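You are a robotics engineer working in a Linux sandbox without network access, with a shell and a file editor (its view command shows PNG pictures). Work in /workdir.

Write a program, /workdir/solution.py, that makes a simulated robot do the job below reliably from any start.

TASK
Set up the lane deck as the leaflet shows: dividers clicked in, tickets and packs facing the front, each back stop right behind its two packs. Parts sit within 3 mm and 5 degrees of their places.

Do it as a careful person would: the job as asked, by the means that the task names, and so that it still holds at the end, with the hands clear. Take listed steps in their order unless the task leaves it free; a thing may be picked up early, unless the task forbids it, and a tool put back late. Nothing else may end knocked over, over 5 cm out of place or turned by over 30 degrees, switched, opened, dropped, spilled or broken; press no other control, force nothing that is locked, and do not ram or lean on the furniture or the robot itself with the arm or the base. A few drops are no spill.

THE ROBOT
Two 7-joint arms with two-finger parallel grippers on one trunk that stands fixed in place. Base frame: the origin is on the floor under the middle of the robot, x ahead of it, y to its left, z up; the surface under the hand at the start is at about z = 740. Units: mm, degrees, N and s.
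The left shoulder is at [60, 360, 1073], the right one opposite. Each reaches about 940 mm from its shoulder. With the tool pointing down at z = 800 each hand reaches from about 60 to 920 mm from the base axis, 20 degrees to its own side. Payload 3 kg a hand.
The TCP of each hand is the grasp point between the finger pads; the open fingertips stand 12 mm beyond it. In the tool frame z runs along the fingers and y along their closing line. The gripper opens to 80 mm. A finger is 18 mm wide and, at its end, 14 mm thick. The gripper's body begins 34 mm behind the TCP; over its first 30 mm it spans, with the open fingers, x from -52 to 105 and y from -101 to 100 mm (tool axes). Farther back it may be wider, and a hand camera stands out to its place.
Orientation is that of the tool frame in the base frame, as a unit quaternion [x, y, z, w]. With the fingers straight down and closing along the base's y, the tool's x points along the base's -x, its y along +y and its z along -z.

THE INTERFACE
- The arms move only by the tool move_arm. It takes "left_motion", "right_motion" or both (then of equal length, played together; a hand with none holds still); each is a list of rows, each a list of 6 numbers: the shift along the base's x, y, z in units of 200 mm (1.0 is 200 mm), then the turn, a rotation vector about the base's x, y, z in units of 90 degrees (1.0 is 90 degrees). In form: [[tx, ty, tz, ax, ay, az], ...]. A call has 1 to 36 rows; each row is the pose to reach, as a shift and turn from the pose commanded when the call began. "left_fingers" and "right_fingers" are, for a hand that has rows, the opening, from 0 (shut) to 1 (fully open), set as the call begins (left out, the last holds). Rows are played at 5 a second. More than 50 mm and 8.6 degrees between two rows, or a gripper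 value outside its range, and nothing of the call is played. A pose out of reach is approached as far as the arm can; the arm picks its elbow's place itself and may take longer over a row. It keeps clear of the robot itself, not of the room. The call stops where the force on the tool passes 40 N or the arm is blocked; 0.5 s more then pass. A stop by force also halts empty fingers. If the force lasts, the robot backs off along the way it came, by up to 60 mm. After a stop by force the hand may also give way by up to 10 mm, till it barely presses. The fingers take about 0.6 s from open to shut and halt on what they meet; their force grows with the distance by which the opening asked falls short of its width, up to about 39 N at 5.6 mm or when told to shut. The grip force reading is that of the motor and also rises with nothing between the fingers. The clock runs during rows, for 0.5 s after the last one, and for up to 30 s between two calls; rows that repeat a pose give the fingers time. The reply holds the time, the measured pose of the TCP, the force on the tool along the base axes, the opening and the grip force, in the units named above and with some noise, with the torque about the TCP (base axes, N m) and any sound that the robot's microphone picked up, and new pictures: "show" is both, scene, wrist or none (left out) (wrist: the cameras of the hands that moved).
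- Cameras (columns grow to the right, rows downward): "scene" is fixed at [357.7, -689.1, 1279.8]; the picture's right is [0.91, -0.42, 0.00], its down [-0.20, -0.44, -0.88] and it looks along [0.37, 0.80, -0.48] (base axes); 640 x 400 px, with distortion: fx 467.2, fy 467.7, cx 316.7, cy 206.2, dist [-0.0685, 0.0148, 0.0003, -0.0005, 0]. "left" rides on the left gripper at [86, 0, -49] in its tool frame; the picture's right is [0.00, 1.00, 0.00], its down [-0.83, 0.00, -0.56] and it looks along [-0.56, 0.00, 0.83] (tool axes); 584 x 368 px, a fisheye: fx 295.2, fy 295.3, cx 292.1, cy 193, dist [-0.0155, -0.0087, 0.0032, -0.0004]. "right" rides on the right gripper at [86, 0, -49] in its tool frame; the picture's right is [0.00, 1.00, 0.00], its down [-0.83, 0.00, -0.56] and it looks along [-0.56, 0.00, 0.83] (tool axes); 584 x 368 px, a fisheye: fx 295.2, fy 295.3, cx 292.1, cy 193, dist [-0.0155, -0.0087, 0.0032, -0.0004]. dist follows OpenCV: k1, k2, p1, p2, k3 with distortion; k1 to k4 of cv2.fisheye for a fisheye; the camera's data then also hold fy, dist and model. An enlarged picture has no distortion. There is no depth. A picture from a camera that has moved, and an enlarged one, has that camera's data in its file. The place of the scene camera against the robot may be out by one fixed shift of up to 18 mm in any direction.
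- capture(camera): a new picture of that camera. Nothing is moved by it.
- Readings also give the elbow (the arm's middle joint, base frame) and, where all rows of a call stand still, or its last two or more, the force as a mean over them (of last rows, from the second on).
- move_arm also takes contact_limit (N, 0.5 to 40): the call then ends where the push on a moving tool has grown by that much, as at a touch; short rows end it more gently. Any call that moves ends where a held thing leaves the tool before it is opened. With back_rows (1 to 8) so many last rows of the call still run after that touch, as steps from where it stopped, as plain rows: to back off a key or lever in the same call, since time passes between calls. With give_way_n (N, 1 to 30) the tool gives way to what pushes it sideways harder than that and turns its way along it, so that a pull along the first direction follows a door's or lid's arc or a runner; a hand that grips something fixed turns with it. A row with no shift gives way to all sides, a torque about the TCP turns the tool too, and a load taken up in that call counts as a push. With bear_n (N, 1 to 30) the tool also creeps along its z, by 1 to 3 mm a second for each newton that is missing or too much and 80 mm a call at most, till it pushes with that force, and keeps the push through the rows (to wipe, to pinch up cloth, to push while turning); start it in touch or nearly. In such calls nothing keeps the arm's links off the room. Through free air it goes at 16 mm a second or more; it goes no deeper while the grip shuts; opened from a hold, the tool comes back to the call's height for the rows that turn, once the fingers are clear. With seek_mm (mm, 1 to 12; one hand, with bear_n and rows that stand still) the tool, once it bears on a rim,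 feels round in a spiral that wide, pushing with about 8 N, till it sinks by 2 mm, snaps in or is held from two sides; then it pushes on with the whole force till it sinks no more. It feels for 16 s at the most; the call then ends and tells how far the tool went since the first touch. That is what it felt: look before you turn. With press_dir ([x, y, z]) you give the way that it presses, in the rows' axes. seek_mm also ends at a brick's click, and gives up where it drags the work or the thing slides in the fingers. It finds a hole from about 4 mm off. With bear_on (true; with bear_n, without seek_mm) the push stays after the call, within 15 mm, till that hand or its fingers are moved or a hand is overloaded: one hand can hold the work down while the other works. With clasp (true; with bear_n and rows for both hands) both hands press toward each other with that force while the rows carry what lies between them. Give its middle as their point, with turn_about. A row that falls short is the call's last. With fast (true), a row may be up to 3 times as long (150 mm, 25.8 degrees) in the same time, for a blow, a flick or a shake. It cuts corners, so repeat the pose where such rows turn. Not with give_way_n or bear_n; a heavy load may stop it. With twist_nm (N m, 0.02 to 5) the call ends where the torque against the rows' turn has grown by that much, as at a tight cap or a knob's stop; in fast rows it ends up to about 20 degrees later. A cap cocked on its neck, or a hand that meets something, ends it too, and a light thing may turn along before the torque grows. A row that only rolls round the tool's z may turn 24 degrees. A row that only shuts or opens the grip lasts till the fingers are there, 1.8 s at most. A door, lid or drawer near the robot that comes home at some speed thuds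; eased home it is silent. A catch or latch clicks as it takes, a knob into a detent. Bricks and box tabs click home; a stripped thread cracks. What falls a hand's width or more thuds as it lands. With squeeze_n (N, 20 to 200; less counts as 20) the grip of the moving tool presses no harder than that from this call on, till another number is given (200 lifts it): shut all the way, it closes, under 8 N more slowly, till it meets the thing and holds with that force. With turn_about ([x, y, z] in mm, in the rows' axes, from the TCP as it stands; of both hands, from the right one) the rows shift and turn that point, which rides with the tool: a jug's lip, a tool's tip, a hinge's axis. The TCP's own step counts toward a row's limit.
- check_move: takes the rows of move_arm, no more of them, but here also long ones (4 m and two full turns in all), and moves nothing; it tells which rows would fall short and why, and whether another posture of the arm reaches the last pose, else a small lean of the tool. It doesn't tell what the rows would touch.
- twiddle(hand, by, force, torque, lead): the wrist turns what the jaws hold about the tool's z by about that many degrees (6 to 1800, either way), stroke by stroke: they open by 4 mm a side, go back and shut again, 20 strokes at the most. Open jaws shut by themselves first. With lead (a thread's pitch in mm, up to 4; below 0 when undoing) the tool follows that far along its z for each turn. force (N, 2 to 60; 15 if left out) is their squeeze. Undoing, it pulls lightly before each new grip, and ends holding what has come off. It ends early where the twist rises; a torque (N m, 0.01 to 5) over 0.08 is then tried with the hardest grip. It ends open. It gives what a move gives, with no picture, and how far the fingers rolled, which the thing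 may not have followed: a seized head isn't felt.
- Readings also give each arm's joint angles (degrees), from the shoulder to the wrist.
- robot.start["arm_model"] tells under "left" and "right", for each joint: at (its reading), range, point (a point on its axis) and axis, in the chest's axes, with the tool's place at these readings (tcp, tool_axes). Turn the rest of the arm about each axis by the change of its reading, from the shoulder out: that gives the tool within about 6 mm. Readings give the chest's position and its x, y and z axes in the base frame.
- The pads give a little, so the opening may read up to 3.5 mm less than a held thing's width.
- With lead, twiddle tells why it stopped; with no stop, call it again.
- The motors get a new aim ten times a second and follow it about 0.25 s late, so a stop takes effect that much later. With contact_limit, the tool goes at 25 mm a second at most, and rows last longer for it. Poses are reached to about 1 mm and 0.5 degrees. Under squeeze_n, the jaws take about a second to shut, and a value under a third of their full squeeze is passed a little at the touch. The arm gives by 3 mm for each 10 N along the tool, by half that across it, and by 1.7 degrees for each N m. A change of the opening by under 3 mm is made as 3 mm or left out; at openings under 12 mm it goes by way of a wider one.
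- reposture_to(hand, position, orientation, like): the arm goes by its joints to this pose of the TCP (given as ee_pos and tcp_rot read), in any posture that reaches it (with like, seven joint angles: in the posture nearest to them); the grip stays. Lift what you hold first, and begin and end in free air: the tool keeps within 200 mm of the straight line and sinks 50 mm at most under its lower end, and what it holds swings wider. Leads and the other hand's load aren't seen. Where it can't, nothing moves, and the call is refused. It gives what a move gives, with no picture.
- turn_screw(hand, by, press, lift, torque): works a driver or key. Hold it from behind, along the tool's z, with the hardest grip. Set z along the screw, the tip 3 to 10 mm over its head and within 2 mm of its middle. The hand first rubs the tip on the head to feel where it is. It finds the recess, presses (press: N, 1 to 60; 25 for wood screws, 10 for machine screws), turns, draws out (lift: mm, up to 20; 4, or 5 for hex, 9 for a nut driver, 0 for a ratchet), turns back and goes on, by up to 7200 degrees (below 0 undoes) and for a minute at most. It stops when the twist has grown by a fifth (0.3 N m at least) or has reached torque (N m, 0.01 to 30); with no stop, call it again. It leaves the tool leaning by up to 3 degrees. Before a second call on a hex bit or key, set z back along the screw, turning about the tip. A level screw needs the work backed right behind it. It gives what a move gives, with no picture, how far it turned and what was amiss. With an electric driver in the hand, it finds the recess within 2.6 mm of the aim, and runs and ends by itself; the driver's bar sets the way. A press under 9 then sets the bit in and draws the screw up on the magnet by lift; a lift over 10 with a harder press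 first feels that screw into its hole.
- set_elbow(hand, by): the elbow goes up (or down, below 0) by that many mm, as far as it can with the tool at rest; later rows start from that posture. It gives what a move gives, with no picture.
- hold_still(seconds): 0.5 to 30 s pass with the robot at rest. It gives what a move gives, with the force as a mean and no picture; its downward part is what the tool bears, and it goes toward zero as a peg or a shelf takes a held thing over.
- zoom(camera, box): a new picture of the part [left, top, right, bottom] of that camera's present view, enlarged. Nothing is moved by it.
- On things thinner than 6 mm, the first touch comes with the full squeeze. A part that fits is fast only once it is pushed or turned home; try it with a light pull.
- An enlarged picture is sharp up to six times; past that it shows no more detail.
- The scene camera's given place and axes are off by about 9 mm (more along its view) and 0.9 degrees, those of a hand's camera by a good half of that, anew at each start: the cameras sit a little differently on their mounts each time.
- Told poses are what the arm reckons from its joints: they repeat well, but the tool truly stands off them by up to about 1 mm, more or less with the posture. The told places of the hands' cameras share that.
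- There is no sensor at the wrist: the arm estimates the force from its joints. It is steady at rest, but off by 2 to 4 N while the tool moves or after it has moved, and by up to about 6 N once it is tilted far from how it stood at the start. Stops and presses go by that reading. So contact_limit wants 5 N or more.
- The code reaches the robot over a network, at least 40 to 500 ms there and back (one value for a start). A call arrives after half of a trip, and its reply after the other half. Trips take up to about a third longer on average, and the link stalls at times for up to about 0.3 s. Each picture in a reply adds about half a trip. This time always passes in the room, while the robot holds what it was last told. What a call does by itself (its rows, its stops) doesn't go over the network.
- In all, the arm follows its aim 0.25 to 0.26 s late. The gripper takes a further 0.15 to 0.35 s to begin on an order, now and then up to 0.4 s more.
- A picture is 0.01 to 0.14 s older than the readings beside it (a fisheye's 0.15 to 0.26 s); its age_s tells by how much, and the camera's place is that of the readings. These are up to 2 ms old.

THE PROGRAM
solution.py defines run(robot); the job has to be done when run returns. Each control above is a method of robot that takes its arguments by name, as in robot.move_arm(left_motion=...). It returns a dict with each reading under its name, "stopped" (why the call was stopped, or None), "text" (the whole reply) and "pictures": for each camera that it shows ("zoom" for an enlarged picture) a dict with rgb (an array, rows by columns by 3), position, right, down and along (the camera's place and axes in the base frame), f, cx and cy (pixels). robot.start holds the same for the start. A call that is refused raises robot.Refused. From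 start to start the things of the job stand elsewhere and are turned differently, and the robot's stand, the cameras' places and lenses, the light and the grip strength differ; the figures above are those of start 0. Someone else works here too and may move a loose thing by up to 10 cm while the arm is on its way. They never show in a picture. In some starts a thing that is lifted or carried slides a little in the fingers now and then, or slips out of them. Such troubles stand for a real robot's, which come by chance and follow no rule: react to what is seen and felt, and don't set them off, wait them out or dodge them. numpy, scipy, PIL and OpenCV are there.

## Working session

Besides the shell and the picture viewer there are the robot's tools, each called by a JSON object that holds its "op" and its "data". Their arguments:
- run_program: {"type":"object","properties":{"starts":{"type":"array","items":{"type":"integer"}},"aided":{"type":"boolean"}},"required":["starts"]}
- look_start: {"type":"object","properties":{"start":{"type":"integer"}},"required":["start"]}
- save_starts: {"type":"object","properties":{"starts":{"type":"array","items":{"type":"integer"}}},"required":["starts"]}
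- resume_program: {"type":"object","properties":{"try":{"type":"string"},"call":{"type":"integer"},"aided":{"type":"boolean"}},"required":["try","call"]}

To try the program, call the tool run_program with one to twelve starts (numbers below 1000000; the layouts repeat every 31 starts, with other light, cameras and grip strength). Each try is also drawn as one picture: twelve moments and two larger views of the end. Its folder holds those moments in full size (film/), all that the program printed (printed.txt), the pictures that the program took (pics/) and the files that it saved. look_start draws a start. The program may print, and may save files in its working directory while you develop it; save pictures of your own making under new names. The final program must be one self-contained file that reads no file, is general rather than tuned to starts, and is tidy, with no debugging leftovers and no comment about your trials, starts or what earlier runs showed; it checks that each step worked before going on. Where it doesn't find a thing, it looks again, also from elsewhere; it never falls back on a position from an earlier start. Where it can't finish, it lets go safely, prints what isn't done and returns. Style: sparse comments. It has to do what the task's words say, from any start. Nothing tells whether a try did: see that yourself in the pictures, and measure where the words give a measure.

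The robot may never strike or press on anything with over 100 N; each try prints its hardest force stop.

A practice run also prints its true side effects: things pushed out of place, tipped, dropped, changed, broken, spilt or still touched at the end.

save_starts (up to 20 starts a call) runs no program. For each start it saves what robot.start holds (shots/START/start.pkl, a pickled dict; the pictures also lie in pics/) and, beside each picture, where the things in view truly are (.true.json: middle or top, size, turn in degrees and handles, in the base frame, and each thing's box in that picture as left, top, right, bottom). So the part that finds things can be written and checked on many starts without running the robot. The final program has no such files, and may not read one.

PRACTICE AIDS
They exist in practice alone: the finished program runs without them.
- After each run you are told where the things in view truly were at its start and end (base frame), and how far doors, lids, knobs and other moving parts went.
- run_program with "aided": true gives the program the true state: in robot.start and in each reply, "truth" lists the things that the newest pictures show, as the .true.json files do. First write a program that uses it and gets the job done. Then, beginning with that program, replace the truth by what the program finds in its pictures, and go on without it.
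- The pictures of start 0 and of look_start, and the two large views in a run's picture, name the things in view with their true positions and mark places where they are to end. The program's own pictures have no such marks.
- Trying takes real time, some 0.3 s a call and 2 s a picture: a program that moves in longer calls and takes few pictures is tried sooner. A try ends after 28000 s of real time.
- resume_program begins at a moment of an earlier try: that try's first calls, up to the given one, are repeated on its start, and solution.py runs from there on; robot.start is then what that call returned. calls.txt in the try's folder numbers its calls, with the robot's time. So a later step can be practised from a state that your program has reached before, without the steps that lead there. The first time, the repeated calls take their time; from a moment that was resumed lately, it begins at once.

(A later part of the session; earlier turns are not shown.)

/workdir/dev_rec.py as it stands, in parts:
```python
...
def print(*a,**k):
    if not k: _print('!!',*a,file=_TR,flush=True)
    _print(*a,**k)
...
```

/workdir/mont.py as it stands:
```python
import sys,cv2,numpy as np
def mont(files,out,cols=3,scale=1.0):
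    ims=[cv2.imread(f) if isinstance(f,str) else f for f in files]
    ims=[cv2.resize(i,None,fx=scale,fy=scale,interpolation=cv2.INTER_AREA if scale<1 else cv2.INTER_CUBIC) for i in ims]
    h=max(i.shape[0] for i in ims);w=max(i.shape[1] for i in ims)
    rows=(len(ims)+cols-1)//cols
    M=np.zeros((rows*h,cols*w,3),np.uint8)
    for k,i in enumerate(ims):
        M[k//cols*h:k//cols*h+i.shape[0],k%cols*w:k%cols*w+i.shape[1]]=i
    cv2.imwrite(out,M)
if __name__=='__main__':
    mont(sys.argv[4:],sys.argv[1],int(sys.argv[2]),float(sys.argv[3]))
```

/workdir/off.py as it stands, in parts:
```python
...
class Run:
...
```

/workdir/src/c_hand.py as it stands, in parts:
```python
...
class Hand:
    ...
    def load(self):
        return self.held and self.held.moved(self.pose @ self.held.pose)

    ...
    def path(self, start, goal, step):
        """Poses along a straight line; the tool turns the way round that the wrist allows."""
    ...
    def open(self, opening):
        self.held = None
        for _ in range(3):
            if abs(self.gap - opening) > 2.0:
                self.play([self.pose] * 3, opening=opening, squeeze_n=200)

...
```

```bash
cd /workdir && sed -n 361,709p src/f_job.py; cat off.py dev_rec.py exp_drop.py
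```

```text
        bench.move_rack(shift(*way) @ bench.rack.pose)
        self.drawn = self.drawn + way
        self.let_go(hand)
        bench.track_rack([hand.look()])

    def let_go(self, hand):
        """Opens and backs off; a plate in a slot is kept upright between the fingers as they leave it."""
        thing, start = hand.load, hand.pose
        self.bench.things.append(thing)
        if thing.kind in (FENCE, STOP) and thing.upright and hand.width < 10.0:
            hand.held = None
            hand.play([start] * 5, opening=hand.width + 3.2, squeeze_n=200)
            hand.move(start @ shift(z=-25), step=5.0)
        else:
            hand.open(hand.grip.release)
            hand.move(start @ shift(z=-25), step=12.0)
        hand.move(start @ shift(z=-BACK_OFF), step=12.0)
        return thing

    def hand_over(self, giver, taking):
        """Gives the hand that holds the thing afterwards: the giver's, if the grip turns out not to allow this."""
        taker, giving = giver.other, giver.grip
        solids = self.bench.solids() + KEEP_OUT + [TABLE]
        self.shunned[taker, taking] += 1
        for rise in range(0, 170, 20):
            pose = shift(z=rise) @ meeting(giver, giving, taking)[1]
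            if min(self.bench.room(pose @ giving.pose, 80, solids, giver.held),
                   self.bench.room(pose @ taking.pose, 80, solids)) > 25.0:
                break
        self.travel(giver, pose @ giving.pose)
        self.travel(taker, pose @ taking.pose @ shift(z=-100), taking.openings[1])
        self.inspect(giver, [giver.look(), taker.look()], turned=True)
        if max(apart(giver.grip.pose, giving.pose)) > 15.0 or room_between(giver.grip, taking) < 1.0:
            return giver
        T = giver.load.pose @ taking.pose
        if taker.creep(T @ shift(z=-65), T) > 3.0 or not self.take(taker, giver.held, taking):
            taker.move(T @ shift(z=-100), step=15.0)
            raise Trouble(f"the {taker.side} hand missed the {giver.held}")
        giver.open(giving.release + 6)
        giver.move(giver.pose @ shift(z=-100), step=15.0)
        return taker

    def put_down(self, hand, place=None):
        """Sets what a hand holds on a free part of the table, upright if the grip allows."""
        bench, grip, load = self.bench, hand.grip, hand.load
        turns = [turn(x=sign * roll) for roll in (0, 180, *load.kind.rests) for sign in (1, -1)]
        turns += [turn(y=90), turn(y=-90)]
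        rest = turns[0] if stands(load.kind, grip) else min(turns, key=lambda T: (T @ grip.pose)[2, 2])
        sites = [load.moved(shift(x, y) @ turn(z=yaw) @ rest).lowered(TABLE_Z)
                 for x, y, yaw in product(range(440, 700, 40), range(-360, 361, 40), range(0, 360, 45))]
        sites.sort(key=lambda site: np.linalg.norm(site.middle - load.middle) / 200
                   + hand.strain(site.pose @ grip.pose))
        best, tries = (np.inf, None), 0
        for site in sites:
            T = site.pose @ grip.pose
            if hand.strain(T) < 2.0 and clearance(site.bulk, bench.solids(), 50.0) > 45.0 \
                    and bench.room(T, grip.release + 10, bench.solids()) > 10.0:
                cost, tries = self.plan(site, place)[0] if place else 0.0, tries + 1
                best = min(best, (min(cost, 99.0), site), key=lambda entry: entry[0])
                if cost < 5.0 or tries > 15:
                    break
        if not best[1]:
            raise Trouble(f"there is no room to put the {load} down")
        T = best[1].pose @ grip.pose
        self.travel(hand, shift(z=45) @ T)
        hand.creep(shift(z=-4) @ T, limit=6.0)
        thing = self.let_go(hand)
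        thing.pose = best[1].pose

    def gauge(self, hand, turned=False):
        """Measures the deck and the held thing together, with both hands' cameras."""
        load = hand.load
        below = load.moved(at_height(load.pose, self.bench.deck[2, 3]))
        views = [hand.look(), hand.other.look(np.vstack([load.corners(12), below.corners(35)]))]
        self.bench.track_deck(views, [load.solid])
        self.inspect(hand, views, turned)

    def aim(self, hand, place, height):
        """The tool pose that holds a thing so high above the deck's floor, over its place."""
        way = min(self.landing(place).ways(), key=lambda way: self.bench.put_cost(hand, way, hand.grip))
        return at_height(way.pose, self.bench.deck[2, 3] + height) @ hand.grip.pose

    def height(self, hand):
        return hand.load.pose[2, 3] - self.bench.deck[2, 3]

    def insert(self, hand, place):
        """Brings the held thing to its place; gives False if its grip turns out not to allow that."""
        aim, hand.snapped = partial(self.aim, hand, place), False
        for looks_left in (3, 2, 1, 0):
            self.travel(hand, aim(HIGH))
            settled = hand.held.sure or not looks_left
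            if settled:
                self.face(hand.other, hand.held.moved(aim(LOW + 15) @ hand.held.pose),
                          [aim(z) for z in (place.pose[2, 3], LOW, HIGH)])
            else:
                self.face(hand.other, hand.load, [hand.pose], sides=(-1,))
            self.gauge(hand, turned=True)
            if self.place_cost(hand, hand.grip, place) == np.inf:
                return False
            if settled and apart(hand.pose, aim(HIGH))[1] < 90.0:
                break
        self.travel(hand, aim(HIGH))
        if (self.into_lane if place.kind is PACK else self.into_slot)(hand, place):
            return True
        hand.move(shift(z=HIGH - self.height(hand)) @ hand.pose, step=10.0)
        raise Trouble(f"the {place} does not go into its place", self.bench.target(place).middle)

    def into_lane(self, hand, place):
        """Lowers a pack between its dividers; where it lands on one, it tries again a little to the side."""
        above = DIVIDER.height - 4.0
        for side in (0.0, -2.0, 2.0, -3.5, 3.5):
            aside = shift(*side * self.bench.deck[:3, 1])
            hand.creep(*(aside @ self.aim(hand, place, z) for z in (above, -2.0)), limit=6.0)
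            if self.height(hand) < 4.0:
                return True
            hand.move(shift(z=above - self.height(hand)) @ hand.pose, step=5.0)
            self.gauge(hand)
            if max(apart(hand.pose, self.aim(hand, place, above))) > 20.0:
                break
        return False

    def into_slot(self, hand, place):
        """Lines a plate up just above its slot and lowers it; where it lands on the rim, it feels for the slot."""
        aim, seat = partial(self.aim, hand, place), place.pose[2, 3]
        if hand.creep(aim(HIGH - 10), aim(LOW)) > 3.0:
            return False
        for spiral in (3, 3, 5):
            for _ in range(3):
                self.gauge(hand)
                distance, angle = apart(hand.pose, aim(LOW))
                if distance > 25.0 or angle > 20.0:
                    return False
                hand.move(aim(LOW), step=5.0)
                if distance < 1.5 and angle < 1.0:
                    break
            hand.creep(aim(LOW - 3), aim(seat - 1.0))
            if self.height(hand) > seat + 3.0:
                hand.play([hand.pose] * 2, bear_n=8, seek_mm=spiral, press_dir=[0, 0, -1])
            if self.height(hand) < seat + 5.5:
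                return True
            hand.move(shift(z=LOW - self.height(hand)) @ hand.pose, step=5.0)
        return False

    def click(self, hand):
        """Pushes straight down, harder and harder, until a catch is heard to take; then eases off."""
        sunk = 0.0
        while not hand.snapped and np.linalg.norm(hand.force) < 36.0 and sunk < 28.0:
            step = 3.0 if hand.force[2] < 12.0 else 2.0 if hand.force[2] < 24.0 else 1.2
            if hand.play([shift(z=-step) @ hand.pose] * 2):
                return
            sunk += step
        if sunk > 3.0:
            hand.play([shift(z=sunk - 3.0) @ hand.pose] * 2)

    def deliver(self, hand, place):
        for _ in range(6):
            cost, taking = self.onward(hand, hand.grip, place)
            if taking:
                hand = self.hand_over(hand, taking)
            elif cost >= 10.0 or self.bench.blocked(self.landing(place)):
                break
            elif self.insert(hand, place):
                if place.kind is DIVIDER:
                    self.click(hand)
                thing = self.let_go(hand)
                thing.clicked = place.kind is DIVIDER and hand.snapped
                return self.check(hand, thing, place)
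        self.put_down(hand, place)

    def check(self, hand, thing, place):
        """Looks at a thing that was just handled, and notes if it sits in its place."""
        bench = self.bench
        views = [hand.look(), hand.other.look(thing.corners(35))]
        bench.track_deck(views)
        if not bench.confirm(thing, views, SETTLED, (4, 2.5, 1.5), (0,), fit if thing.sure else fit_any_way):
            bench.things.remove(thing)
            raise Trouble(f"the {thing} does not show in its place", thing.middle)
        self.tries[place] += 1
        thing.checked = True
        self.accept(thing, place)

    def review(self, thing, place):
        """Takes a close look at a thing that was found about in its place."""
        hand = self.nearer(thing.middle)
        T = hand.viewpoint(thing.middle, 250, -40 * hand.sign, 35)
        self.travel(hand, T, 80, VIEW_SLACK)
        self.face(hand.other, thing, [T], sides=(-1, 1) if thing.sure else (-1,))
        self.check(hand, thing, place)

    def audit(self):
        """Looks over the whole deck; what no longer sits in its place will get a close look."""
        bench, views = self.bench, []
        for hand in self.hands:
            self.retire(hand.other)
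            views += self.tour(hand, carry(bench.deck, (-35, 0, 25)), FRONT_VIEWS,
                               carry(bench.deck, box((-80, 65), (-140, 140), (0, 70))))
        bench.track_deck(views)
        for thing in bench.things:
            if thing.place and not thing.clicked:
                seen = bench.match(thing, views, SETTLED, (5, 3, 1.5))
                if not seen or np.abs(bench.offset(seen, thing.place)[0]).max() > 3.2:
                    self.tries[thing.place] += 2
                    thing.place, thing.checked = None, False

    def accept(self, thing, place):
        """Notes a thing as seated if it is; a pack that has been corrected twice is given the whole tolerance."""
        bench = self.bench
        (x, y, z), angle = bench.offset(thing, place)
        if thing.kind is PACK:
            if abs(z) < 3.5 and thing.pose[2, 2] > np.cos(np.radians(4.0)):
                thing.pose = at_height(thing.stood().pose, bench.deck[2, 3])
                miss = np.hypot(x, min(abs(y), LANE_PLAY))
                close = miss < 2.9 if self.tries[place] > 2 else miss < 2.6 and x < 1.6
                thing.place = place if close and abs(y) < 5.0 and angle < 4.0 else None
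        elif max(abs(x), abs(y), abs(z)) < 2.5 + thing.clicked and angle < 4.0:
            if thing.clicked or thing.kind is not DIVIDER:
                thing.place, thing.pose = place, bench.target(place).pose

    def poke(self, thing, place, poses, opening):
        """Brings the better placed hand, empty, above the first of its choice of tool poses."""
        bench = self.bench
        solids = bench.solids(thing) + KEEP_OUT
        options = [(hand.strain(T, shift(z=BACK_OFF) @ T) + apart(hand.pose, T)[0] / 200, hand, T)
                   for hand, T in product(self.hands, poses) if bench.room(T, opening, solids) > 0.5]
        cost, hand, T = min(options, key=lambda entry: entry[0], default=(np.inf, None, None))
        if cost == np.inf:
            raise Trouble(f"no hand can get at the {thing}", thing.middle)
        self.travel(hand, shift(z=BACK_OFF) @ T, opening)
        self.face(hand.other, thing, [T, hand.pose])
        return hand, T

    def press(self, thing, place):
        """Clicks in a divider that stands in its groove."""
        top = self.bench.target(place).pose @ shift(z=DIVIDER.height + TIP)
        hand, T = self.poke(thing, place, [top @ tool((0, 0, 0), yaw) for yaw in (90, -90)], 0)
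        hand.snapped = False
        hand.creep(shift(z=20) @ T, shift(z=-2) @ T)
        if hand.pose[2, 3] - T[2, 3] < 6.0:
            self.click(hand)
        # One that takes the hardest push twice without a sound had clicked already.
        thing.clicked = hand.snapped or self.tries[place] > 1 and hand.pose[2, 3] - T[2, 3] < 3.0
        hand.move(shift(z=BACK_OFF) @ T, step=15.0)
        self.check(hand, thing, place)

    def push(self, thing, place):
        """Pushes a pack forward to its place with the sides of the fingers."""
        bench = self.bench
        end = place.pose[:3, 3] + [PACK.bulk.corners[:, 1].max() + 9.0, 0.0, 26.0]
        touch = end + bench.offset(thing, place)[0] * [1.0, 0.7, 0.0]
        hand, T = self.poke(thing, place, [bench.deck @ tool(touch + 7.0 * X, 0.0)], 22)
        if hand.creep(shift(z=35) @ T, T) < 3.0:
            hand.creep(bench.deck @ tool(touch, 0.0), bench.deck @ tool(end, 0.0), limit=9.0)
            thing.pose = bench.deck @ shift(*(carry(inv(bench.deck), hand.pose[:3, 3]) - end) * X) @ place.pose
        back = shift(*5.0 * bench.deck[:3, 0]) @ hand.pose
        hand.move(back, at_height(back, T[2, 3] + BACK_OFF), step=12.0)
        self.check(hand, thing, place)

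    # ---- the whole

    def advance(self, places):
        """Does one more thing towards filling the open places of a step."""
        bench = self.bench
        for hand in self.hands:
            if hand.held:
                fitting = [place for place in places if place.sort == hand.held.sort]
                self.shunned[hand] += 1
                return self.deliver(hand, fitting[0]) if fitting and self.shunned[hand] % 3 else self.put_down(hand)
        for place in places:
            for thing in bench.stock(place):
                (x, y, z), angle = bench.offset(thing, place)
                if thing.place or abs(y) > 5.0 or abs(z) > 4.0:
                    continue
                if place.kind is DIVIDER and abs(x) < 3.0 and angle < 4.0:
                    return self.press(thing, place)
                if not thing.checked and -3.0 < x < (50.0 if place.kind is PACK else 3.0) and angle < 15.0:
                    return self.review(thing, place)
                if place.kind is PACK and 0.0 < x < 50.0 and angle < 15.0:
                    return self.push(thing, place)
        if any(thing.kind is places[0].kind for thing in bench.racked()):
            way = self.rack_way()
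            if way is not None:
                return self.slide_rack(way)
        thing, place = self.choose(places)
        return self.deliver(self.pick(thing, place), place)

    def choose(self, places):
        """The easiest thing to place next.

        Strays on the deck go first, then lying things; stops are taken from the far end of the rack.
        """
        options = []
        for number, place in enumerate(places[:1] if places[0].kind in (DIVIDER, STOP) else places):
            for thing in self.bench.stock(place):
                if not thing.place:
                    urge = 200.0 * self.bench.rides(thing) + 25.0 * (not thing.upright) \
                        + 0.1 * thing.middle[0] * (thing.kind is STOP)
                    options.append((min(self.plan(thing, place)[0], 99.0) + 0.5 * number - urge, thing, place))
        if not options:
            raise Trouble(f"the {places[0]} is not to be found", self.bench.deck[:3, 3])
        return min(options, key=lambda entry: entry[0])[1:]

    def open_places(self, step):
        return [place for place in step if not self.bench.seated(place)]

    def work(self):
        """Goes through the steps; each counts as done only after a look over the whole deck."""
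        doubt, setbacks, most, audited = None, 0, 0, 1
        while setbacks < 14:
            setbacks += 1
            try:
                if not self.bench.things:
                    self.begin(setbacks - 1)
                if doubt is not None:
                    point, doubt = doubt, None
                    self.search(point)
                done = list(takewhile(lambda step: not self.open_places(step), STEPS))
                if len(done) > audited:
                    audited = len(done)
                    self.audit()
                elif len(done) < len(STEPS):
                    self.advance(self.open_places(STEPS[len(done)]))
                else:
                    return
            except (Trouble, self.robot.Refused) as trouble:
                print(trouble)
                doubt = getattr(trouble, "near", None) if doubt is None else doubt
            seated = sum(map(self.bench.seated, PLACES))
            if seated > most:
                most, setbacks, self.shunned = seated, 0, Counter()

    def finish(self):
        """Sets down what is still held and takes the hands clear; each hand gets a second chance."""
        for hand in self.hands * 2:
            try:
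                if hand.held:
                    self.put_down(hand)
                self.retire(hand)
            except (Trouble, self.robot.Refused) as trouble:
                print(trouble)


def run(robot):
    job = Job(robot)
    try:
        job.work()
    finally:
        job.finish()
        left = [str(place) for place in PLACES if not job.bench.seated(place)]
        print("Not in place: " + ", ".join(left) if left else "The lane deck is set up.")
import pickle,glob,json,time,sys,os
exec(''.join(open(f).read() for f in sorted(glob.glob('/workdir/src/*.py'))))
from mont import mont
np.set_printoptions(suppress=True,linewidth=170,precision=2)
class FH:
    def __init__(s,skew=None): s.skew=np.zeros(6) if skew is None else skew
def draw(view,things,k=1.0,pts=None):
    im=cv2.resize(view.picture['rgb'][:,:,::-1].copy(),None,fx=k,fy=k,interpolation=cv2.INTER_CUBIC)
    for t in things:
        i=outline(view,t,[o.solid for o in things if o is not t])
        for u,v in view.project(carry(t.pose,t.solid[0].point[i])): cv2.circle(im,(int((u+.5)*k*8-4),int((v+.5)*k*8-4)),8,(0,255,255) if t.kind is not PACK else (255,255,0),-1,cv2.LINE_AA,3)
    if pts is not None:
        for u,v in view.project(pts): cv2.circle(im,(int((u+.5)*k*8-4),int((v+.5)*k*8-4)),8,(0,0,255),-1,cv2.LINE_AA,3)
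    return cv2.rotate(im,cv2.ROTATE_180)
def load_survey(s,run='011'):
    f=f'/workdir/cache_{run}_{s}.pkl'
    R=pickle.load(open(f'/workdir/runs/{run}_start{s}/rec.pkl','rb'))
    H={'left':FH(),'right':FH()}
    mk=lambda r:View(r['pic'],H[r['side']],[(gripper(r['gap']),r['pose'])])
    if os.path.exists(f): deck,H['left'].skew,H['right'].skew=pickle.load(open(f,'rb'))
    else:
        deck,m=max((spot([mk(r)],shift(640,0,768),RIMS,(180,260),np.arange(-21,22,3)) for r in R if r['tag']=='start'),key=lambda a:a[1])
        V=[mk(r) for r in R if r['tag']=='cal']; deck=calibrate(V,deck)
        print('cal',len(V),deck[:3,3],heading(deck[:,0]),H['left'].skew,H['right'].skew,np.std([v.nudge for v in V],0))
        pickle.dump((deck,H['left'].skew,H['right'].skew),open(f,'wb'))
    T={}
    for r in R:
        for t in r['truth'] or []: T[(t['name'],tuple(t['centre']))]=t
    return deck,[mk(r) for r in R if r['tag'] in('start','survey')],list(T.values())
def err(t,truth):
    c=[x for x in truth if t.kind.name.split()[-1] in x['name']]
    x=min(c,key=lambda x:np.linalg.norm(x['centre']-t.middle))
    yaw=heading(t.pose[:,0])-(90 if t.kind is DIVIDER else 0)*1
    return np.round(t.middle-x['centre'],1),round((yaw-x['yaw']+90)%180-90,1),x['tilt']
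KINDS={k.name:k for k in (DIVIDER,FENCE,STOP,PACK,RACK,LEAFLET)}
def des(x):
    if not x: return None
    t=Thing(KINDS[x[0]],x[1],x[2].copy()); t.place=None if x[3] is None else PLACES[x[3]]; t.clicked=x[4]; t.odds=x[5] if len(x)>5 else t.odds; return t
class Run:
    def __init__(s,name):
        s.R=pickle.load(open(glob.glob(f'/workdir/runs/{name}*/rec.pkl')[0],'rb'))
    def view(s,n):
        r=s.R[n]; pic=dict(r['pic']); pic['rgb']=cv2.imdecode(pic['rgb'],1)
        k=0 if r['side']=='left' else 1
        v=View(pic,FH(s.R[-1]['state']['skew'][k]),[(gripper(round(g)),p) for p,g in r['poses']]); v.tool=r['poses'][0][0]; v.n=n; return v
    def bench(s,n):
        st=s.R[n]['state']; b=Bench(); b.deck=st['deck']; b.rack=des(st['rack']); b.leaflet=des(st['leaflet']); b.things=[des(t) for t in st['things']]; return b
    def loads(s,n):
        r=s.R[n]; k=0 if r['side']=='left' else 1; out=[]
        for i,h in enumerate(r['state']['held']):
            if h: t=des(h); P=r['poses'][0 if i==k else 1][0]; t=t.moved(P@t.pose); t.tool=P; out.append(t)
        return out
    def show(s,ns,out='v/a.png',cols=3,k=1.0,over=True):
        ims=[]
        for n in ns:
            v=s.view(n); b=s.bench(n)
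            im=draw(v,(b.things+s.loads(n)) if over else [],k*584/max(v.size)); cv2.putText(im,f"{n} {s.R[n]['side'][0]} {s.R[n]['tag'][-30:]}",(3,15),0,.5,(0,0,255),2); ims.append(im)
        mont(ims,out,cols)


import pickle as _pk, time as _tm, traceback as _tb
np.set_printoptions(suppress=True, linewidth=190, precision=1)
REC=[]; STACK=[]; J=[None]; CALLS=[0]; STATES={}
_TR=open('trace.txt','w')
def _p(*a): print('  '*len(STACK)+' '.join(str(x) for x in a),file=_TR,flush=True)
_print=print
def print(*a,**k):
    if not k: _print('!!',*a,file=_TR,flush=True)
    _print(*a,**k)
def _ser(t): return (t.kind.name,t.colour,t.pose.copy(),PLACES.index(t.place) if t.place else None,t.clicked,t.odds) if t else None
def _state():
    b=J[0].bench
    return dict(deck=None if b.deck is None else b.deck.copy(),rack=_ser(b.rack),leaflet=_ser(b.leaflet),things=[_ser(t) for t in b.things],held=[_ser(h.held) for h in J[0].hands],skew=[h.skew.copy() for h in J[0].hands],drawn=J[0].drawn)
_look=Hand.look
def _rlook(self,points=None):
    v=_look(self,points); v.n=len(REC)
    pic=dict(v.picture); pic['rgb']=cv2.imencode('.png',pic['rgb'])[1]
    REC.append(dict(tag='/'.join(STACK),side=self.side,pic=pic,poses=[(h.pose.copy(),h.gap) for h in (self,self.other)],state=_state(),truth=TRUTH[0]))
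    return v
Hand.look=_rlook
def _fmt(x):
    if isinstance(x,Hand): return x.side
    if isinstance(x,Thing): return f'<{x} {x.middle} h{heading(x.pose[:,0]):.0f} u{x.pose[2,2]:.2f}>'
    if isinstance(x,Grip): return f'grip(w{x.width} at{x.pose[:3,3]} in{x.pose[:3,2]})'
    if isinstance(x,np.ndarray): return str(x if x.ndim==1 else x[:3,3])
    if isinstance(x,(list,tuple)) and x and isinstance(x[0],View): return 'views'+str([getattr(v,'n',-1) for v in x])
    if isinstance(x,View): return ''
    return str(x)[:40] if not isinstance(x,list) else ''
def _wrap(cls,name,show=True,after=None,before=None):
    f=getattr(cls,name)
    def g(self,*a,**k):
        if show: _p(name,*map(_fmt,a),f't={max(h.reply["time_s"] for h in J[0].hands):.0f}')
        memo=before(self,*a,**k) if before else None
        STACK.append(name)
        try:
            r=f(self,*a,**k)
            if after: after(self,r,memo,*a,**k)
            return r
        finally: STACK.pop()
    setattr(cls,name,g)
TRUTH=[None]
def _terr(t,h=None):
    c=[x for x in TRUTH[0] or [] if t.kind.name.split()[-1] in x['name']]
    if not c: return ''
    x=min(c,key=lambda x:np.linalg.norm(x['centre']-t.middle))
    return f"ERR {t.middle-x['centre']} y{(heading(t.pose[:,0])-90*(t.kind is DIVIDER)-x['yaw']+90)%180-90:.1f} tilt{x['tilt']}"
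def _d(A,B): T=inv(A)@B; return np.r_[T[:3,3],rotvec(T)]
_fit=fit; LAST=[0]
def fit(*a,**k):
    r=_fit(*a,**k); LAST[0]=r[1]; return r
_bf=best_fit; BF=[0]
def best_fit(*a,**k):
    r=_bf(*a,**k); BF[0]=r[1]; return r
_reg=register
def register(views,*a,**k):
    r=_reg(views,*a,**k); LAST.append(round(r[1],2)); return r
for n in 'begin pick slide_rack hand_over put_down insert press push search grasp audit review'.split(): _wrap(Job,n)
def _stock(s,r,m,*a,**k):
    for t in s.things:
        if not t.place: _p(_fmt(t))
    _p('rack',_fmt(s.rack),'missing',[str(x) for x in SORTS if s.missing(x)],'seated',sum(bool(t.place) for t in s.things))
_wrap(Bench,'take_stock',after=_stock)
_wrap(Job,'survey'); _wrap(Job,'examine',False); _wrap(Job,'gauge',False)
_wrap(Job,'click',False,lambda s,r,m,h:_p('click',h.snapped))
_wrap(Job,'check',False,lambda s,r,m,h,t,p:_p('CHECK',t,*np.round(np.r_[s.bench.offset(t,p)],1),'seated' if t.place else 'NOT SEATED'))
_wrap(Job,'inspect',False,lambda s,r,m,h,v,*a,**k:_p('inspect',_fmt(v),_d(m,h.held.pose),round(BF[0],2),_terr(h.load,h)),lambda s,h,*a,**k:h.held.pose.copy())
_wrap(Bench,'confirm',False,lambda s,r,m,t,v,*a,**k:(not r or 'take_stock' not in STACK) and _p('confirm',t,_fmt(v),r,_d(m,t.pose),round(BF[0],2),_terr(t)),lambda s,t,*a,**k:t.pose.copy())
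_wrap(Bench,'track_deck',False,lambda s,r,m,v,*a,**k:_p('deck',_d(m,s.deck)[[0,1,5]],LAST[-1],[round(float(np.linalg.norm(x.nudge[:3])),1) for x in v]),lambda s,*a,**k:s.deck.copy())
_wrap(Bench,'match',False,lambda s,r,m,t,v,*a,**k:STACK[-2:-1] in(['audit'],['slide_rack']) and _p('match',t,_fmt(v),round(BF[0],2),r and (np.round(np.r_[s.offset(r,t.place)],1) if t.place else _d(t.pose,r.pose))))
_play=Hand.play
def _rplay(self,poses,opening=None,**o):
    try: return _play(self,poses,opening,**o)
    finally:
        r=self.reply
        if r['stopped'] or r.get('heard') or ('press' in STACK and 'click' in STACK) or (apart(self.pose,poses[-1])[0]>2.5 and 'click' not in STACK and 'let_go' not in STACK):
            _p('~',self.side,(r['stopped'] or '')[:70],r.get('heard',''),'short',round(apart(self.pose,poses[-1])[0],1),'F',r[self.side+'_contact_force'],'gap',self.gap,*[v[:110] for k,v in r.items() if 'out of reach' in k])
Hand.play=_rplay
_wrap(Hand,'unwind'); _wrap(Hand,'lift_elbow',False,lambda s,r,m:abs(m[2])>15 and (abs(m[2])>45 or abs(s.joints[2])>20) and _p('elbow',s.side,m[:3],s.joints[:3]),lambda s:s.joints)
_init=Job.__init__
class _Rob:
    def __init__(s,r): s._r=r
    def __getattr__(s,n):
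        f=getattr(s._r,n)
        if n in('capture','zoom','move_arm'):
            def g(**k):
                r=f(**k)
                if r.get('truth') and n!='move_arm': TRUTH[0]=r['truth']
                return r
            return g
        return f
def _rinit(self,robot): _init(self,_Rob(robot)); J[0]=self
Job.__init__=_rinit
_run=run
def run(robot):
    t0=_tm.time()
    try: (globals().get('dev') or _run)(robot)
    except Exception: print(_tb.format_exc())
    _pk.dump(REC,open('rec.pkl','wb'))
    print('real',round(_tm.time()-t0),'sim',max(h.reply['time_s'] for h in J[0].hands),'looks',len(REC))
import random as _rnd, zlib as _zl
_DROP=dict(rng=None,left=None,done=Counter())
DROP_P={'divider':0.15,'price fence':0.25,'pack':0.2,'back stop':0.3}
_pick0=Job.pick
def _dpick(self,thing,place):
    if _DROP['rng'] is None: _DROP['rng']=_rnd.Random(_zl.crc32(self.robot.start['pictures']['left']['rgb'].tobytes())+DROP_SEED)
    rng=_DROP['rng']; _DROP['left']=None
    hand=_pick0(self,thing,place)
    if not _DROP['done'][place] and rng.random()<DROP_P[place.kind.name]:
        _DROP['done'][place]+=1
        _DROP['left']=rng.uniform(0.0,1.15)*np.linalg.norm((self.landing(place).middle-hand.load.middle)[:2])
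        _DROP['goal']=self.landing(place).middle
    return hand
Job.pick=_dpick
_play1=Hand.play
def _dplay(self,poses,opening=None,**o):
    if _DROP['left'] is not None and self.held and 'insert' in STACK:
        far=[np.linalg.norm((carry(T@self.held.pose,self.held.kind.shape.middle)-_DROP['goal'])[:2]) for T in poses]
        k=next((i for i,d in enumerate(far) if d<max(_DROP['left'],12)),None)
        if k is not None:
            _DROP['left']=None
            if k>0: _play1(self,poses[:k],opening,**o)
            _p('DROP',_fmt(self.load))
            held,self.held=self.held,None
            _play1(self,poses[k:k+3],opening=self.width+14,squeeze_n=200)
            _play1(self,[self.pose]*4,opening=0); self.held=held
            return _play1(self,[self.pose])
    return _play1(self,poses,opening,**o)
Hand.play=_dplay
DROP_SEED=0
```

```bash
cd /workdir && ls runs | tr '\n' ' ' | cut -c1-3000; echo; ls shots | wc -l; du -sh runs shots; cat > t43.py <<'E'
from off import *
import re
for d in sorted(glob.glob('runs/0[23]*')):
    if not os.path.exists(d+'/rec.pkl') or d<'runs/026': continue
    try: R=Run(d[5:])
    except Exception as e: print(d,e); continue
    out=[]
    for side in('left','right'):
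        ns=[n for n,r in enumerate(R.R) if r['side']==side and 'survey' in r['tag']][:3]
        if not ns: continue
        P=np.vstack([cv2.imdecode(R.R[n]['pic']['rgb'],1)[::4,::4].reshape(-1,3) for n in ns]).astype(float)
        P=P[(P.max(1)>50)&(P.max(1)<235)]
        g=np.median(P/P.mean(1,keepdims=True),0)
        out.append(f"{side} {g} sat {np.ptp(g)/g.max():.2f} v{np.median(P.mean(1)):.0f}")
    print(d[5:],*out)
E
python3 t43.py
```

```text
002_start1 004_start0 005_start0 006_start0 007_start0 008_start0 009_start0 010_start0 011_start33 011_start34 011_start37 011_start47 011_start51 011_start54 011_start56 011_start57 012_start0 013_start32 014_start32 015_start32 015_start47 016_start47 017_start33 017_start54 018_start32 018_start37 018_start47 019_start37 019_start47 020_start47 021_start47 022_start37 022_start63 022_start68 022_start85 023_start37 024_start32 024_start36 025_start36 025_start40 026_start32 026_start33 026_start34 026_start36 027_start33 027_start38 027_start39 027_start41 028_start116 028_start64 028_start65 028_start70 029_start42 029_start44 029_start48 029_start50 029_start52 029_start58 030_start116 030_start124 030_start125 030_start128 030_start130 030_start131 030_start133 030_start134 030_start136 030_start138 030_start139 030_start140 031_start168 031_start173 031_start174 031_start175 031_start176 031_start177 031_start179 031_start180 031_start181 031_start183 031_start184 031_start185 

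31
6.7G	runs
91M	shots
026_start32 left [0.92 1.   1.09] sat 0.16 v138 right [0.93 0.99 1.08] sat 0.14 v140
026_start33 left [0.93 1.   1.08] sat 0.14 v137 right [0.91 1.   1.09] sat 0.16 v133
026_start34 left [0.99 1.   1.  ] sat 0.01 v127 right [0.95 1.01 1.04] sat 0.08 v121
026_start36 left [0.93 1.   1.07] sat 0.12 v114 right [0.96 1.   1.04] sat 0.07 v114
027_start33 left [0.93 1.   1.08] sat 0.14 v137 right [0.91 1.   1.09] sat 0.16 v133
027_start38 left [0.95 1.   1.05] sat 0.09 v136 right [0.96 1.   1.04] sat 0.07 v154
027_start39 left [0.97 1.   1.02] sat 0.05 v127 right [0.97 1.   1.03] sat 0.06 v107
027_start41 left [1.   0.99 1.01] sat 0.01 v159 right [1. 1. 1.] sat 0.01 v160
028_start116
028_start64 left [0.95 0.99 1.06] sat 0.11 v139 right [0.92 1.   1.07] sat 0.14 v126
028_start65 left [0.98 1.   1.02] sat 0.04 v129 right [0.94 1.   1.06] sat 0.11 v133
028_start70 left [0.98 1.   1.02] sat 0.04 v106 right [1.02 1.   0.98] sat 0.03 v135
029_start42 left [0.94 1.01 1.05] sat 0.11 v115 right [0.93 1.02 1.05] sat 0.11 v129
029_start44 left [0.99 1.01 1.  ] sat 0.02 v140 right [0.99 1.01 0.99] sat 0.02 v158
029_start48 left [0.99 1.01 0.99] sat 0.02 v122 right [0.96 1.01 1.02] sat 0.06 v145
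029_start50 left [0.97 1.   1.03] sat 0.06 v138 right [0.96 1.   1.04] sat 0.08 v155
029_start52 left [0.94 1.01 1.05] sat 0.10 v131 right [0.99 1.01 1.  ] sat 0.03 v153
029_start58 left [0.94 1.   1.06] sat 0.11 v123 right [0.96 1.   1.04] sat 0.08 v127
030_start116 left [0.97 1.   1.03] sat 0.06 v133 right [0.97 1.01 1.03] sat 0.05 v140
030_start124 left [1.01 1.01 0.98] sat 0.04 v123 right [1.04 1.01 0.95] sat 0.09 v136
030_start125 left [0.96 0.99 1.05] sat 0.08 v126 right [0.94 1.   1.06] sat 0.11 v127
030_start128 left [0.96 0.99 1.05] sat 0.09 v132 right [0.98 0.98 1.04] sat 0.06 v119
030_start130 left [0.93 1.   1.07] sat 0.12 v128 right [0.93 1.   1.08] sat 0.14 v135
030_start131 left [1.   1.   1.01] sat 0.01 v130 right [1.   0.99 1.01] sat 0.02 v151
030_start133 left [1.   1.01 0.99] sat 0.02 v130 right [1.01 1.01 0.98] sat 0.03 v132
030_start134 left [1.01 1.   0.99] sat 0.02 v130 right [1.   1.01 0.99] sat 0.01 v138
030_start136 left [1. 1. 1.] sat 0.00 v120 right [1.   1.01 0.99] sat 0.02 v138
030_start138 left [0.96 1.01 1.03] sat 0.07 v142 right [1.   1.01 0.99] sat 0.02 v126
030_start139 left [0.92 1.02 1.06] sat 0.13 v130 right [0.92 1.02 1.06] sat 0.14 v140
030_start140 left [0.95 1.01 1.04] sat 0.09 v139 right [0.99 1.01 1.  ] sat 0.01 v134
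031_start168 left [0.95 1.   1.05] sat 0.09 v149 right [0.92 1.01 1.07] sat 0.14 v140
031_start173 left [0.99 1.   1.01] sat 0.02 v144 right [0.97 1.01 1.02] sat 0.05 v126
031_start174 left [0.89 1.03 1.08] sat 0.18 v133 right [0.97 1.01 1.02] sat 0.04 v147
031_start175 left [1. 1. 1.] sat 0.01 v169 right [0.97 1.   1.02] sat 0.05 v124
031_start176 left [0.91 1.   1.08] sat 0.15 v120 right [0.93 0.99 1.08] sat 0.14 v126
031_start177 left [0.95 1.01 1.04] sat 0.09 v115 right [0.97 1.01 1.02] sat 0.05 v120
031_start179 left [0.97 1.01 1.03] sat 0.05 v147 right [0.97 1.   1.03] sat 0.06 v139
031_start180 left [0.99 1.01 1.  ] sat 0.03 v133 right [1.01 1.01 0.98] sat 0.03 v140
031_start181 left [0.96 1.01 1.04] sat 0.08 v135 right [0.99 1.   1.01] sat 0.03 v144
031_start183 left [0.85 1.   1.14] sat 0.25 v131 right [0.93 1.   1.08] sat 0.14 v124
031_start184 left [0.97 1.   1.03] sat 0.06 v119 right [1.01 1.   0.99] sat 0.02 v140
031_start185 left [0.98 1.   1.03] sat 0.05 v144 right [0.93 1.01 1.07] sat 0.13 v141
```

```bash
cd /workdir && cat > t43.py <<'E'
from off import *
def mode(P,g,tol):
    for _ in range(5):
        Q=P/g; pl=(np.ptp(Q,axis=1)<tol*Q.max(1))
        if pl.sum()<50: return g,0
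        m=np.median(P[pl]/P[pl].mean(1,keepdims=True),0); g=m/m.mean()
    return g,pl.mean()
for name in ('031_start183','031_start174'):
    R=Run(name)
    g0=None
    for n,r in enumerate(R.R):
        if r['side']!='left': continue
        P=cv2.GaussianBlur(cv2.imdecode(r['pic']['rgb'],1).astype(np.float32),(0,0),.7)[::4,::4].reshape(-1,3)
        P=P[(P.max(1)>50)&(P.max(1)<235)]
        g=np.median(P/P.mean(1,keepdims=True),0)
        if g0 is None: g0=g
        m,s=mode(P,g0,.12)
        if n<110 and n%2==0: print(n,r['pic'].get('model'),r['tag'][-30:],(g*100).round(),(m*100).round(),round(s,2),np.median(P.mean(1)).round())
for s in range(31):
    st=pickle.load(open(f'shots/{s}/start.pkl','rb'))
    o=[]
    for side in('left','right'):
        P=cv2.GaussianBlur(st['pictures'][side]['rgb'].astype(np.float32),(0,0),.7)[::4,::4].reshape(-1,3)
        P=P[(P.max(1)>50)&(P.max(1)<235)]
        g=np.median(P/P.mean(1,keepdims=True),0); m,sh=mode(P,g,.12)
        o+= [(g*100).round(),(m*100).round(),round(sh,2)]
    print(s,*o)
E
python3 t43.py
```

```text
0 None begin [ 85. 100. 115.] [ 85. 100. 115.] 0.98 127.0
2 None begin [ 85. 100. 114.] [ 85. 100. 114.] 0.92 122.0
4 None begin [ 85. 100. 115.] [ 85. 100. 115.] 0.97 110.0
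10 fisheye begin/survey [ 85. 100. 114.] [ 85. 100. 114.] 0.89 133.0
12 fisheye begin/survey [ 85. 100. 114.] [ 85. 100. 114.] 0.87 125.0
16 None pick/examine [ 85. 100. 115.] [ 85. 100. 115.] 0.62 124.0
18 fisheye insert/gauge [ 85. 100. 115.] [ 85. 100. 115.] 0.85 105.0
20 fisheye insert/gauge [ 85. 100. 115.] [ 85. 100. 115.] 0.85 89.0
22 fisheye check [ 85. 100. 115.] [ 85. 100. 115.] 0.88 109.0
24 None pick/examine [ 85. 100. 115.] [ 85. 100. 115.] 0.76 112.0
26 fisheye search [ 85. 100. 114.] [ 85. 100. 114.] 0.9 136.0
28 fisheye search [ 85. 100. 114.] [ 85. 100. 114.] 0.86 116.0
30 None pick/examine [ 84. 100. 116.] [ 85. 100. 115.] 0.69 123.0
32 fisheye search [ 85. 100. 115.] [ 85. 100. 115.] 0.91 135.0
34 fisheye search [ 85. 100. 114.] [ 85. 100. 114.] 0.89 133.0
36 fisheye search [ 85. 100. 114.] [ 85. 100. 114.] 0.88 128.0
38 fisheye pick/grasp [ 85. 100. 115.] [ 85. 100. 115.] 0.91 112.0
40 fisheye search [ 85. 100. 114.] [ 85. 100. 114.] 0.91 130.0
42 fisheye search [ 85. 100. 115.] [ 85. 100. 114.] 0.86 114.0
44 None pick/examine [ 85. 100. 115.] [ 85. 100. 115.] 0.71 127.0
46 fisheye search [ 85. 100. 114.] [ 85. 100. 114.] 0.89 128.0
48 fisheye search [ 85. 100. 114.] [ 85. 100. 114.] 0.87 126.0
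50 None pick/examine [ 85. 100. 115.] [ 85. 100. 115.] 0.72 136.0
52 fisheye search [ 85. 100. 115.] [ 85. 100. 115.] 0.9 132.0
54 fisheye search [ 85. 100. 114.] [ 85. 100. 114.] 0.88 129.0
56 fisheye search [ 85. 100. 114.] [ 85. 100. 114.] 0.82 132.0
58 fisheye pick/grasp [ 85. 100. 115.] [ 85. 100. 115.] 0.84 118.0
66 None pick/examine [ 85. 100. 115.] [ 85. 100. 115.] 0.72 129.0
68 fisheye insert/gauge [ 84. 100. 115.] [ 85. 100. 115.] 0.76 101.0
70 fisheye insert/gauge [ 82.  99. 119.] [ 84. 100. 116.] 0.74 75.0
72 fisheye check [ 85. 100. 115.] [ 85. 100. 115.] 0.78 104.0
74 None pick/examine [ 85. 100. 115.] [ 85. 100. 115.] 0.72 117.0
76 fisheye insert/gauge [ 85. 100. 115.] [ 85. 100. 115.] 0.78 109.0
78 fisheye insert/gauge [ 84. 100. 115.] [ 85. 100. 115.] 0.78 96.0
80 fisheye check [ 85. 100. 115.] [ 85. 100. 115.] 0.8 105.0
82 None slide_rack/examine [ 85. 100. 114.] [ 85. 100. 115.] 0.6 101.0
84 fisheye slide_rack [ 85. 100. 114.] [ 85. 100. 114.] 0.77 122.0
86 fisheye search [ 85. 100. 114.] [ 85. 100. 114.] 0.89 135.0
88 fisheye search [ 85. 100. 114.] [ 85. 100. 114.] 0.86 130.0
90 fisheye search [ 86. 100. 114.] [ 86. 100. 114.] 0.84 139.0
92 fisheye search [ 85. 100. 114.] [ 85. 100. 114.] 0.89 135.0
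94 fisheye search [ 85. 100. 114.] [ 85. 100. 114.] 0.86 121.0
96 fisheye search [ 86. 100. 114.] [ 86. 100. 114.] 0.83 141.0
98 fisheye search [ 85. 100. 114.] [ 85. 100. 114.] 0.89 119.0
100 fisheye search [ 85. 100. 114.] [ 85. 100. 114.] 0.86 129.0
102 fisheye search [ 86. 100. 114.] [ 85. 100. 114.] 0.84 134.0
104 fisheye search [ 85. 100. 114.] [ 85. 100. 114.] 0.89 142.0
106 fisheye search [ 85. 100. 114.] [ 85. 100. 114.] 0.86 128.0
108 fisheye search [ 85. 100. 114.] [ 85. 100. 114.] 0.85 126.0
0 None begin [ 88. 103. 109.] [ 88. 103. 109.] 1.0 116.0
2 None begin [ 89. 103. 108.] [ 89. 103. 108.] 0.92 128.0
4 None begin [ 89. 103. 108.] [ 89. 103. 109.] 1.0 126.0
10 fisheye begin/survey [ 89. 103. 108.] [ 89. 103. 108.] 0.9 140.0
12 fisheye begin/survey [ 89. 103. 108.] [ 89. 103. 108.] 0.88 131.0
16 None pick/examine [ 88. 103. 109.] [ 89. 103. 109.] 0.73 132.0
18 fisheye insert/gauge [ 88. 103. 109.] [ 88. 103. 109.] 0.86 103.0
20 fisheye insert/gauge [ 88. 103. 109.] [ 88. 103. 109.] 0.84 90.0
22 fisheye check [ 88. 103. 109.] [ 88. 103. 109.] 0.87 106.0
24 None pick/examine [ 88. 103. 109.] [ 89. 103. 109.] 0.69 128.0
26 fisheye insert/gauge [ 88. 103. 109.] [ 88. 103. 109.] 0.8 102.0
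28 fisheye insert/gauge [ 87. 102. 110.] [ 88. 103. 110.] 0.79 90.0
30 fisheye check [ 88. 103. 109.] [ 88. 103. 109.] 0.82 106.0
32 None pick/examine [ 88. 103. 109.] [ 88. 103. 109.] 0.75 97.0
34 fisheye insert/gauge [ 88. 103. 109.] [ 88. 103. 109.] 0.78 106.0
36 fisheye insert/gauge [ 87. 103. 110.] [ 88. 103. 109.] 0.8 93.0
38 fisheye check [ 88. 103. 109.] [ 88. 103. 109.] 0.79 100.0
40 None pick/examine [ 88. 103. 109.] [ 88. 103. 109.] 0.78 120.0
42 fisheye insert/gauge [ 88. 103. 109.] [ 88. 103. 109.] 0.81 115.0
44 fisheye insert/gauge [ 88. 103. 109.] [ 88. 103. 109.] 0.81 112.0
46 fisheye check [ 88. 103. 109.] [ 88. 103. 109.] 0.82 115.0
48 None slide_rack/examine [ 89. 103. 108.] [ 88. 103. 109.] 0.57 96.0
50 fisheye slide_rack [ 89. 103. 108.] [ 89. 103. 108.] 0.82 132.0
52 fisheye pick/grasp [ 89. 103. 108.] [ 88. 103. 109.] 0.84 122.0
54 fisheye search [ 89. 103. 108.] [ 89. 103. 108.] 0.9 137.0
56 fisheye search [ 89. 103. 108.] [ 89. 103. 108.] 0.85 131.0
58 None pick/examine [ 88. 102. 109.] [ 88. 103. 109.] 0.71 137.0
62 fisheye insert/gauge [ 88. 103. 109.] [ 89. 103. 109.] 0.85 120.0
64 fisheye insert/gauge [ 88. 103. 109.] [ 88. 103. 109.] 0.82 82.0
66 fisheye check [ 88. 103. 109.] [ 89. 103. 109.] 0.85 117.0
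68 None pick/examine [ 89. 104. 108.] [ 88. 103. 108.] 0.54 102.0
70 fisheye search [ 89. 103. 108.] [ 89. 103. 108.] 0.9 136.0
72 fisheye search [ 89. 103. 108.] [ 89. 103. 108.] 0.86 135.0
74 fisheye search [ 89. 103. 108.] [ 89. 103. 108.] 0.8 141.0
76 fisheye pick/grasp [ 89. 103. 108.] [ 89. 103. 108.] 0.8 119.0
88 fisheye pick/grasp [ 89. 103. 108.] [ 88. 103. 109.] 0.83 123.0
90 fisheye pick/grasp [ 89. 103. 108.] [ 89. 103. 108.] 0.8 123.0
94 None insert/gauge [ 88. 103. 109.] [ 88. 103. 109.] 0.8 113.0
96 None insert/gauge [ 88. 103. 109.] [ 88. 103. 109.] 0.79 115.0
98 None insert/gauge [ 88. 103. 109.] [ 88. 103. 109.] 0.84 124.0
100 None check [ 88. 103. 109.] [ 88. 103. 109.] 0.77 112.0
106 None insert/gauge [ 88. 103. 109.] [ 89. 103. 108.] 0.71 111.0
108 None check [ 88. 103. 109.] [ 88. 103. 109.] 0.65 100.0
0 [ 98. 100. 101.] [ 98. 100. 101.] 0.89 [ 99. 100. 101.] [ 99. 100. 101.] 0.86
1 [ 97. 100. 103.] [ 97. 100. 103.] 0.9 [ 96. 101. 103.] [ 96. 101. 103.] 0.89
2 [ 95.  99. 106.] [ 95.  99. 106.] 0.9 [100.  99. 102.] [100.  99. 101.] 0.89
3 [ 95. 100. 104.] [ 95. 100. 104.] 0.9 [ 98. 101. 101.] [ 98. 101. 101.] 0.87
4 [101. 100.  99.] [101. 100.  99.] 0.89 [104. 101.  95.] [104. 101.  95.] 0.87
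5 [104. 101.  95.] [104. 101.  95.] 0.89 [106. 102.  92.] [106. 102.  92.] 0.89
6 [ 93. 101. 107.] [ 93. 101. 107.] 0.91 [ 99. 100. 101.] [ 99. 100. 101.] 0.88
7 [ 99. 101. 100.] [ 99. 101. 100.] 0.91 [ 98. 102. 100.] [ 98. 102. 100.] 0.88
8 [ 96. 101. 103.] [ 96. 101. 103.] 0.9 [101.  99. 100.] [101.  99. 100.] 0.86
9 [100. 100. 100.] [100. 100. 100.] 0.91 [ 96. 100. 104.] [ 96. 100. 104.] 0.86
10 [ 99. 101. 101.] [ 99. 101. 101.] 0.91 [101. 101.  98.] [101. 101.  98.] 0.87
11 [ 97. 102. 102.] [ 96. 102. 102.] 0.89 [ 98. 101. 101.] [ 98. 101. 101.] 0.85
12 [ 98. 101. 101.] [ 98. 101. 101.] 0.9 [ 98. 101. 101.] [ 98. 101. 101.] 0.83
13 [ 98. 100. 102.] [ 98. 100. 102.] 0.89 [ 98. 100. 102.] [ 98. 100. 102.] 0.85
14 [100. 100. 100.] [100. 100. 100.] 0.9 [ 98. 100. 103.] [ 98. 100. 103.] 0.9
15 [102. 100.  99.] [102. 100.  99.] 0.87 [101. 100.  99.] [100. 100.  99.] 0.87
16 [100.  99. 101.] [100.  99. 101.] 0.88 [ 94. 100. 106.] [ 94. 100. 106.] 0.86
17 [101. 101.  98.] [101. 101.  98.] 0.88 [105. 101.  94.] [105. 101.  94.] 0.88
18 [ 93.  99. 108.] [ 93.  99. 108.] 0.88 [ 98.  98. 104.] [ 98.  98. 104.] 0.87
19 [ 98. 100. 101.] [ 98. 100. 102.] 0.9 [ 99. 100. 101.] [ 99. 100. 101.] 0.84
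20 [ 96. 100. 104.] [ 96. 100. 104.] 0.91 [ 96. 100. 104.] [ 96. 100. 104.] 0.88
21 [ 96. 100. 104.] [ 96. 100. 104.] 0.86 [ 92. 101. 107.] [ 92. 101. 107.] 0.87
22 [100. 100. 101.] [100. 100. 101.] 0.88 [100. 100. 100.] [100. 100. 100.] 0.88
23 [ 94. 101. 104.] [ 94. 101. 104.] 0.89 [ 96. 101. 103.] [ 96. 101. 103.] 0.87
24 [ 95. 100. 105.] [ 95. 100. 105.] 0.89 [ 96. 100. 105.] [ 96.  99. 105.] 0.86
25 [ 99. 101. 100.] [ 99. 101. 100.] 0.89 [ 94. 101. 105.] [ 94. 101. 105.] 0.88
26 [100. 100. 100.] [100. 100. 100.] 0.86 [ 97. 100. 102.] [ 97. 100. 103.] 0.84
27 [ 99. 101. 100.] [ 99. 101. 100.] 0.9 [102. 101.  97.] [102. 101.  98.] 0.83
28 [100. 101.  99.] [100. 101.  99.] 0.88 [ 98. 102. 101.] [ 98. 101. 101.] 0.85
29 [100. 100. 100.] [100. 100. 100.] 0.9 [101. 100.  99.] [101. 100.  99.] 0.86
30 [ 93. 102. 105.] [ 93. 102. 105.] 0.91 [ 96. 101. 103.] [ 96. 101. 103.] 0.89
```

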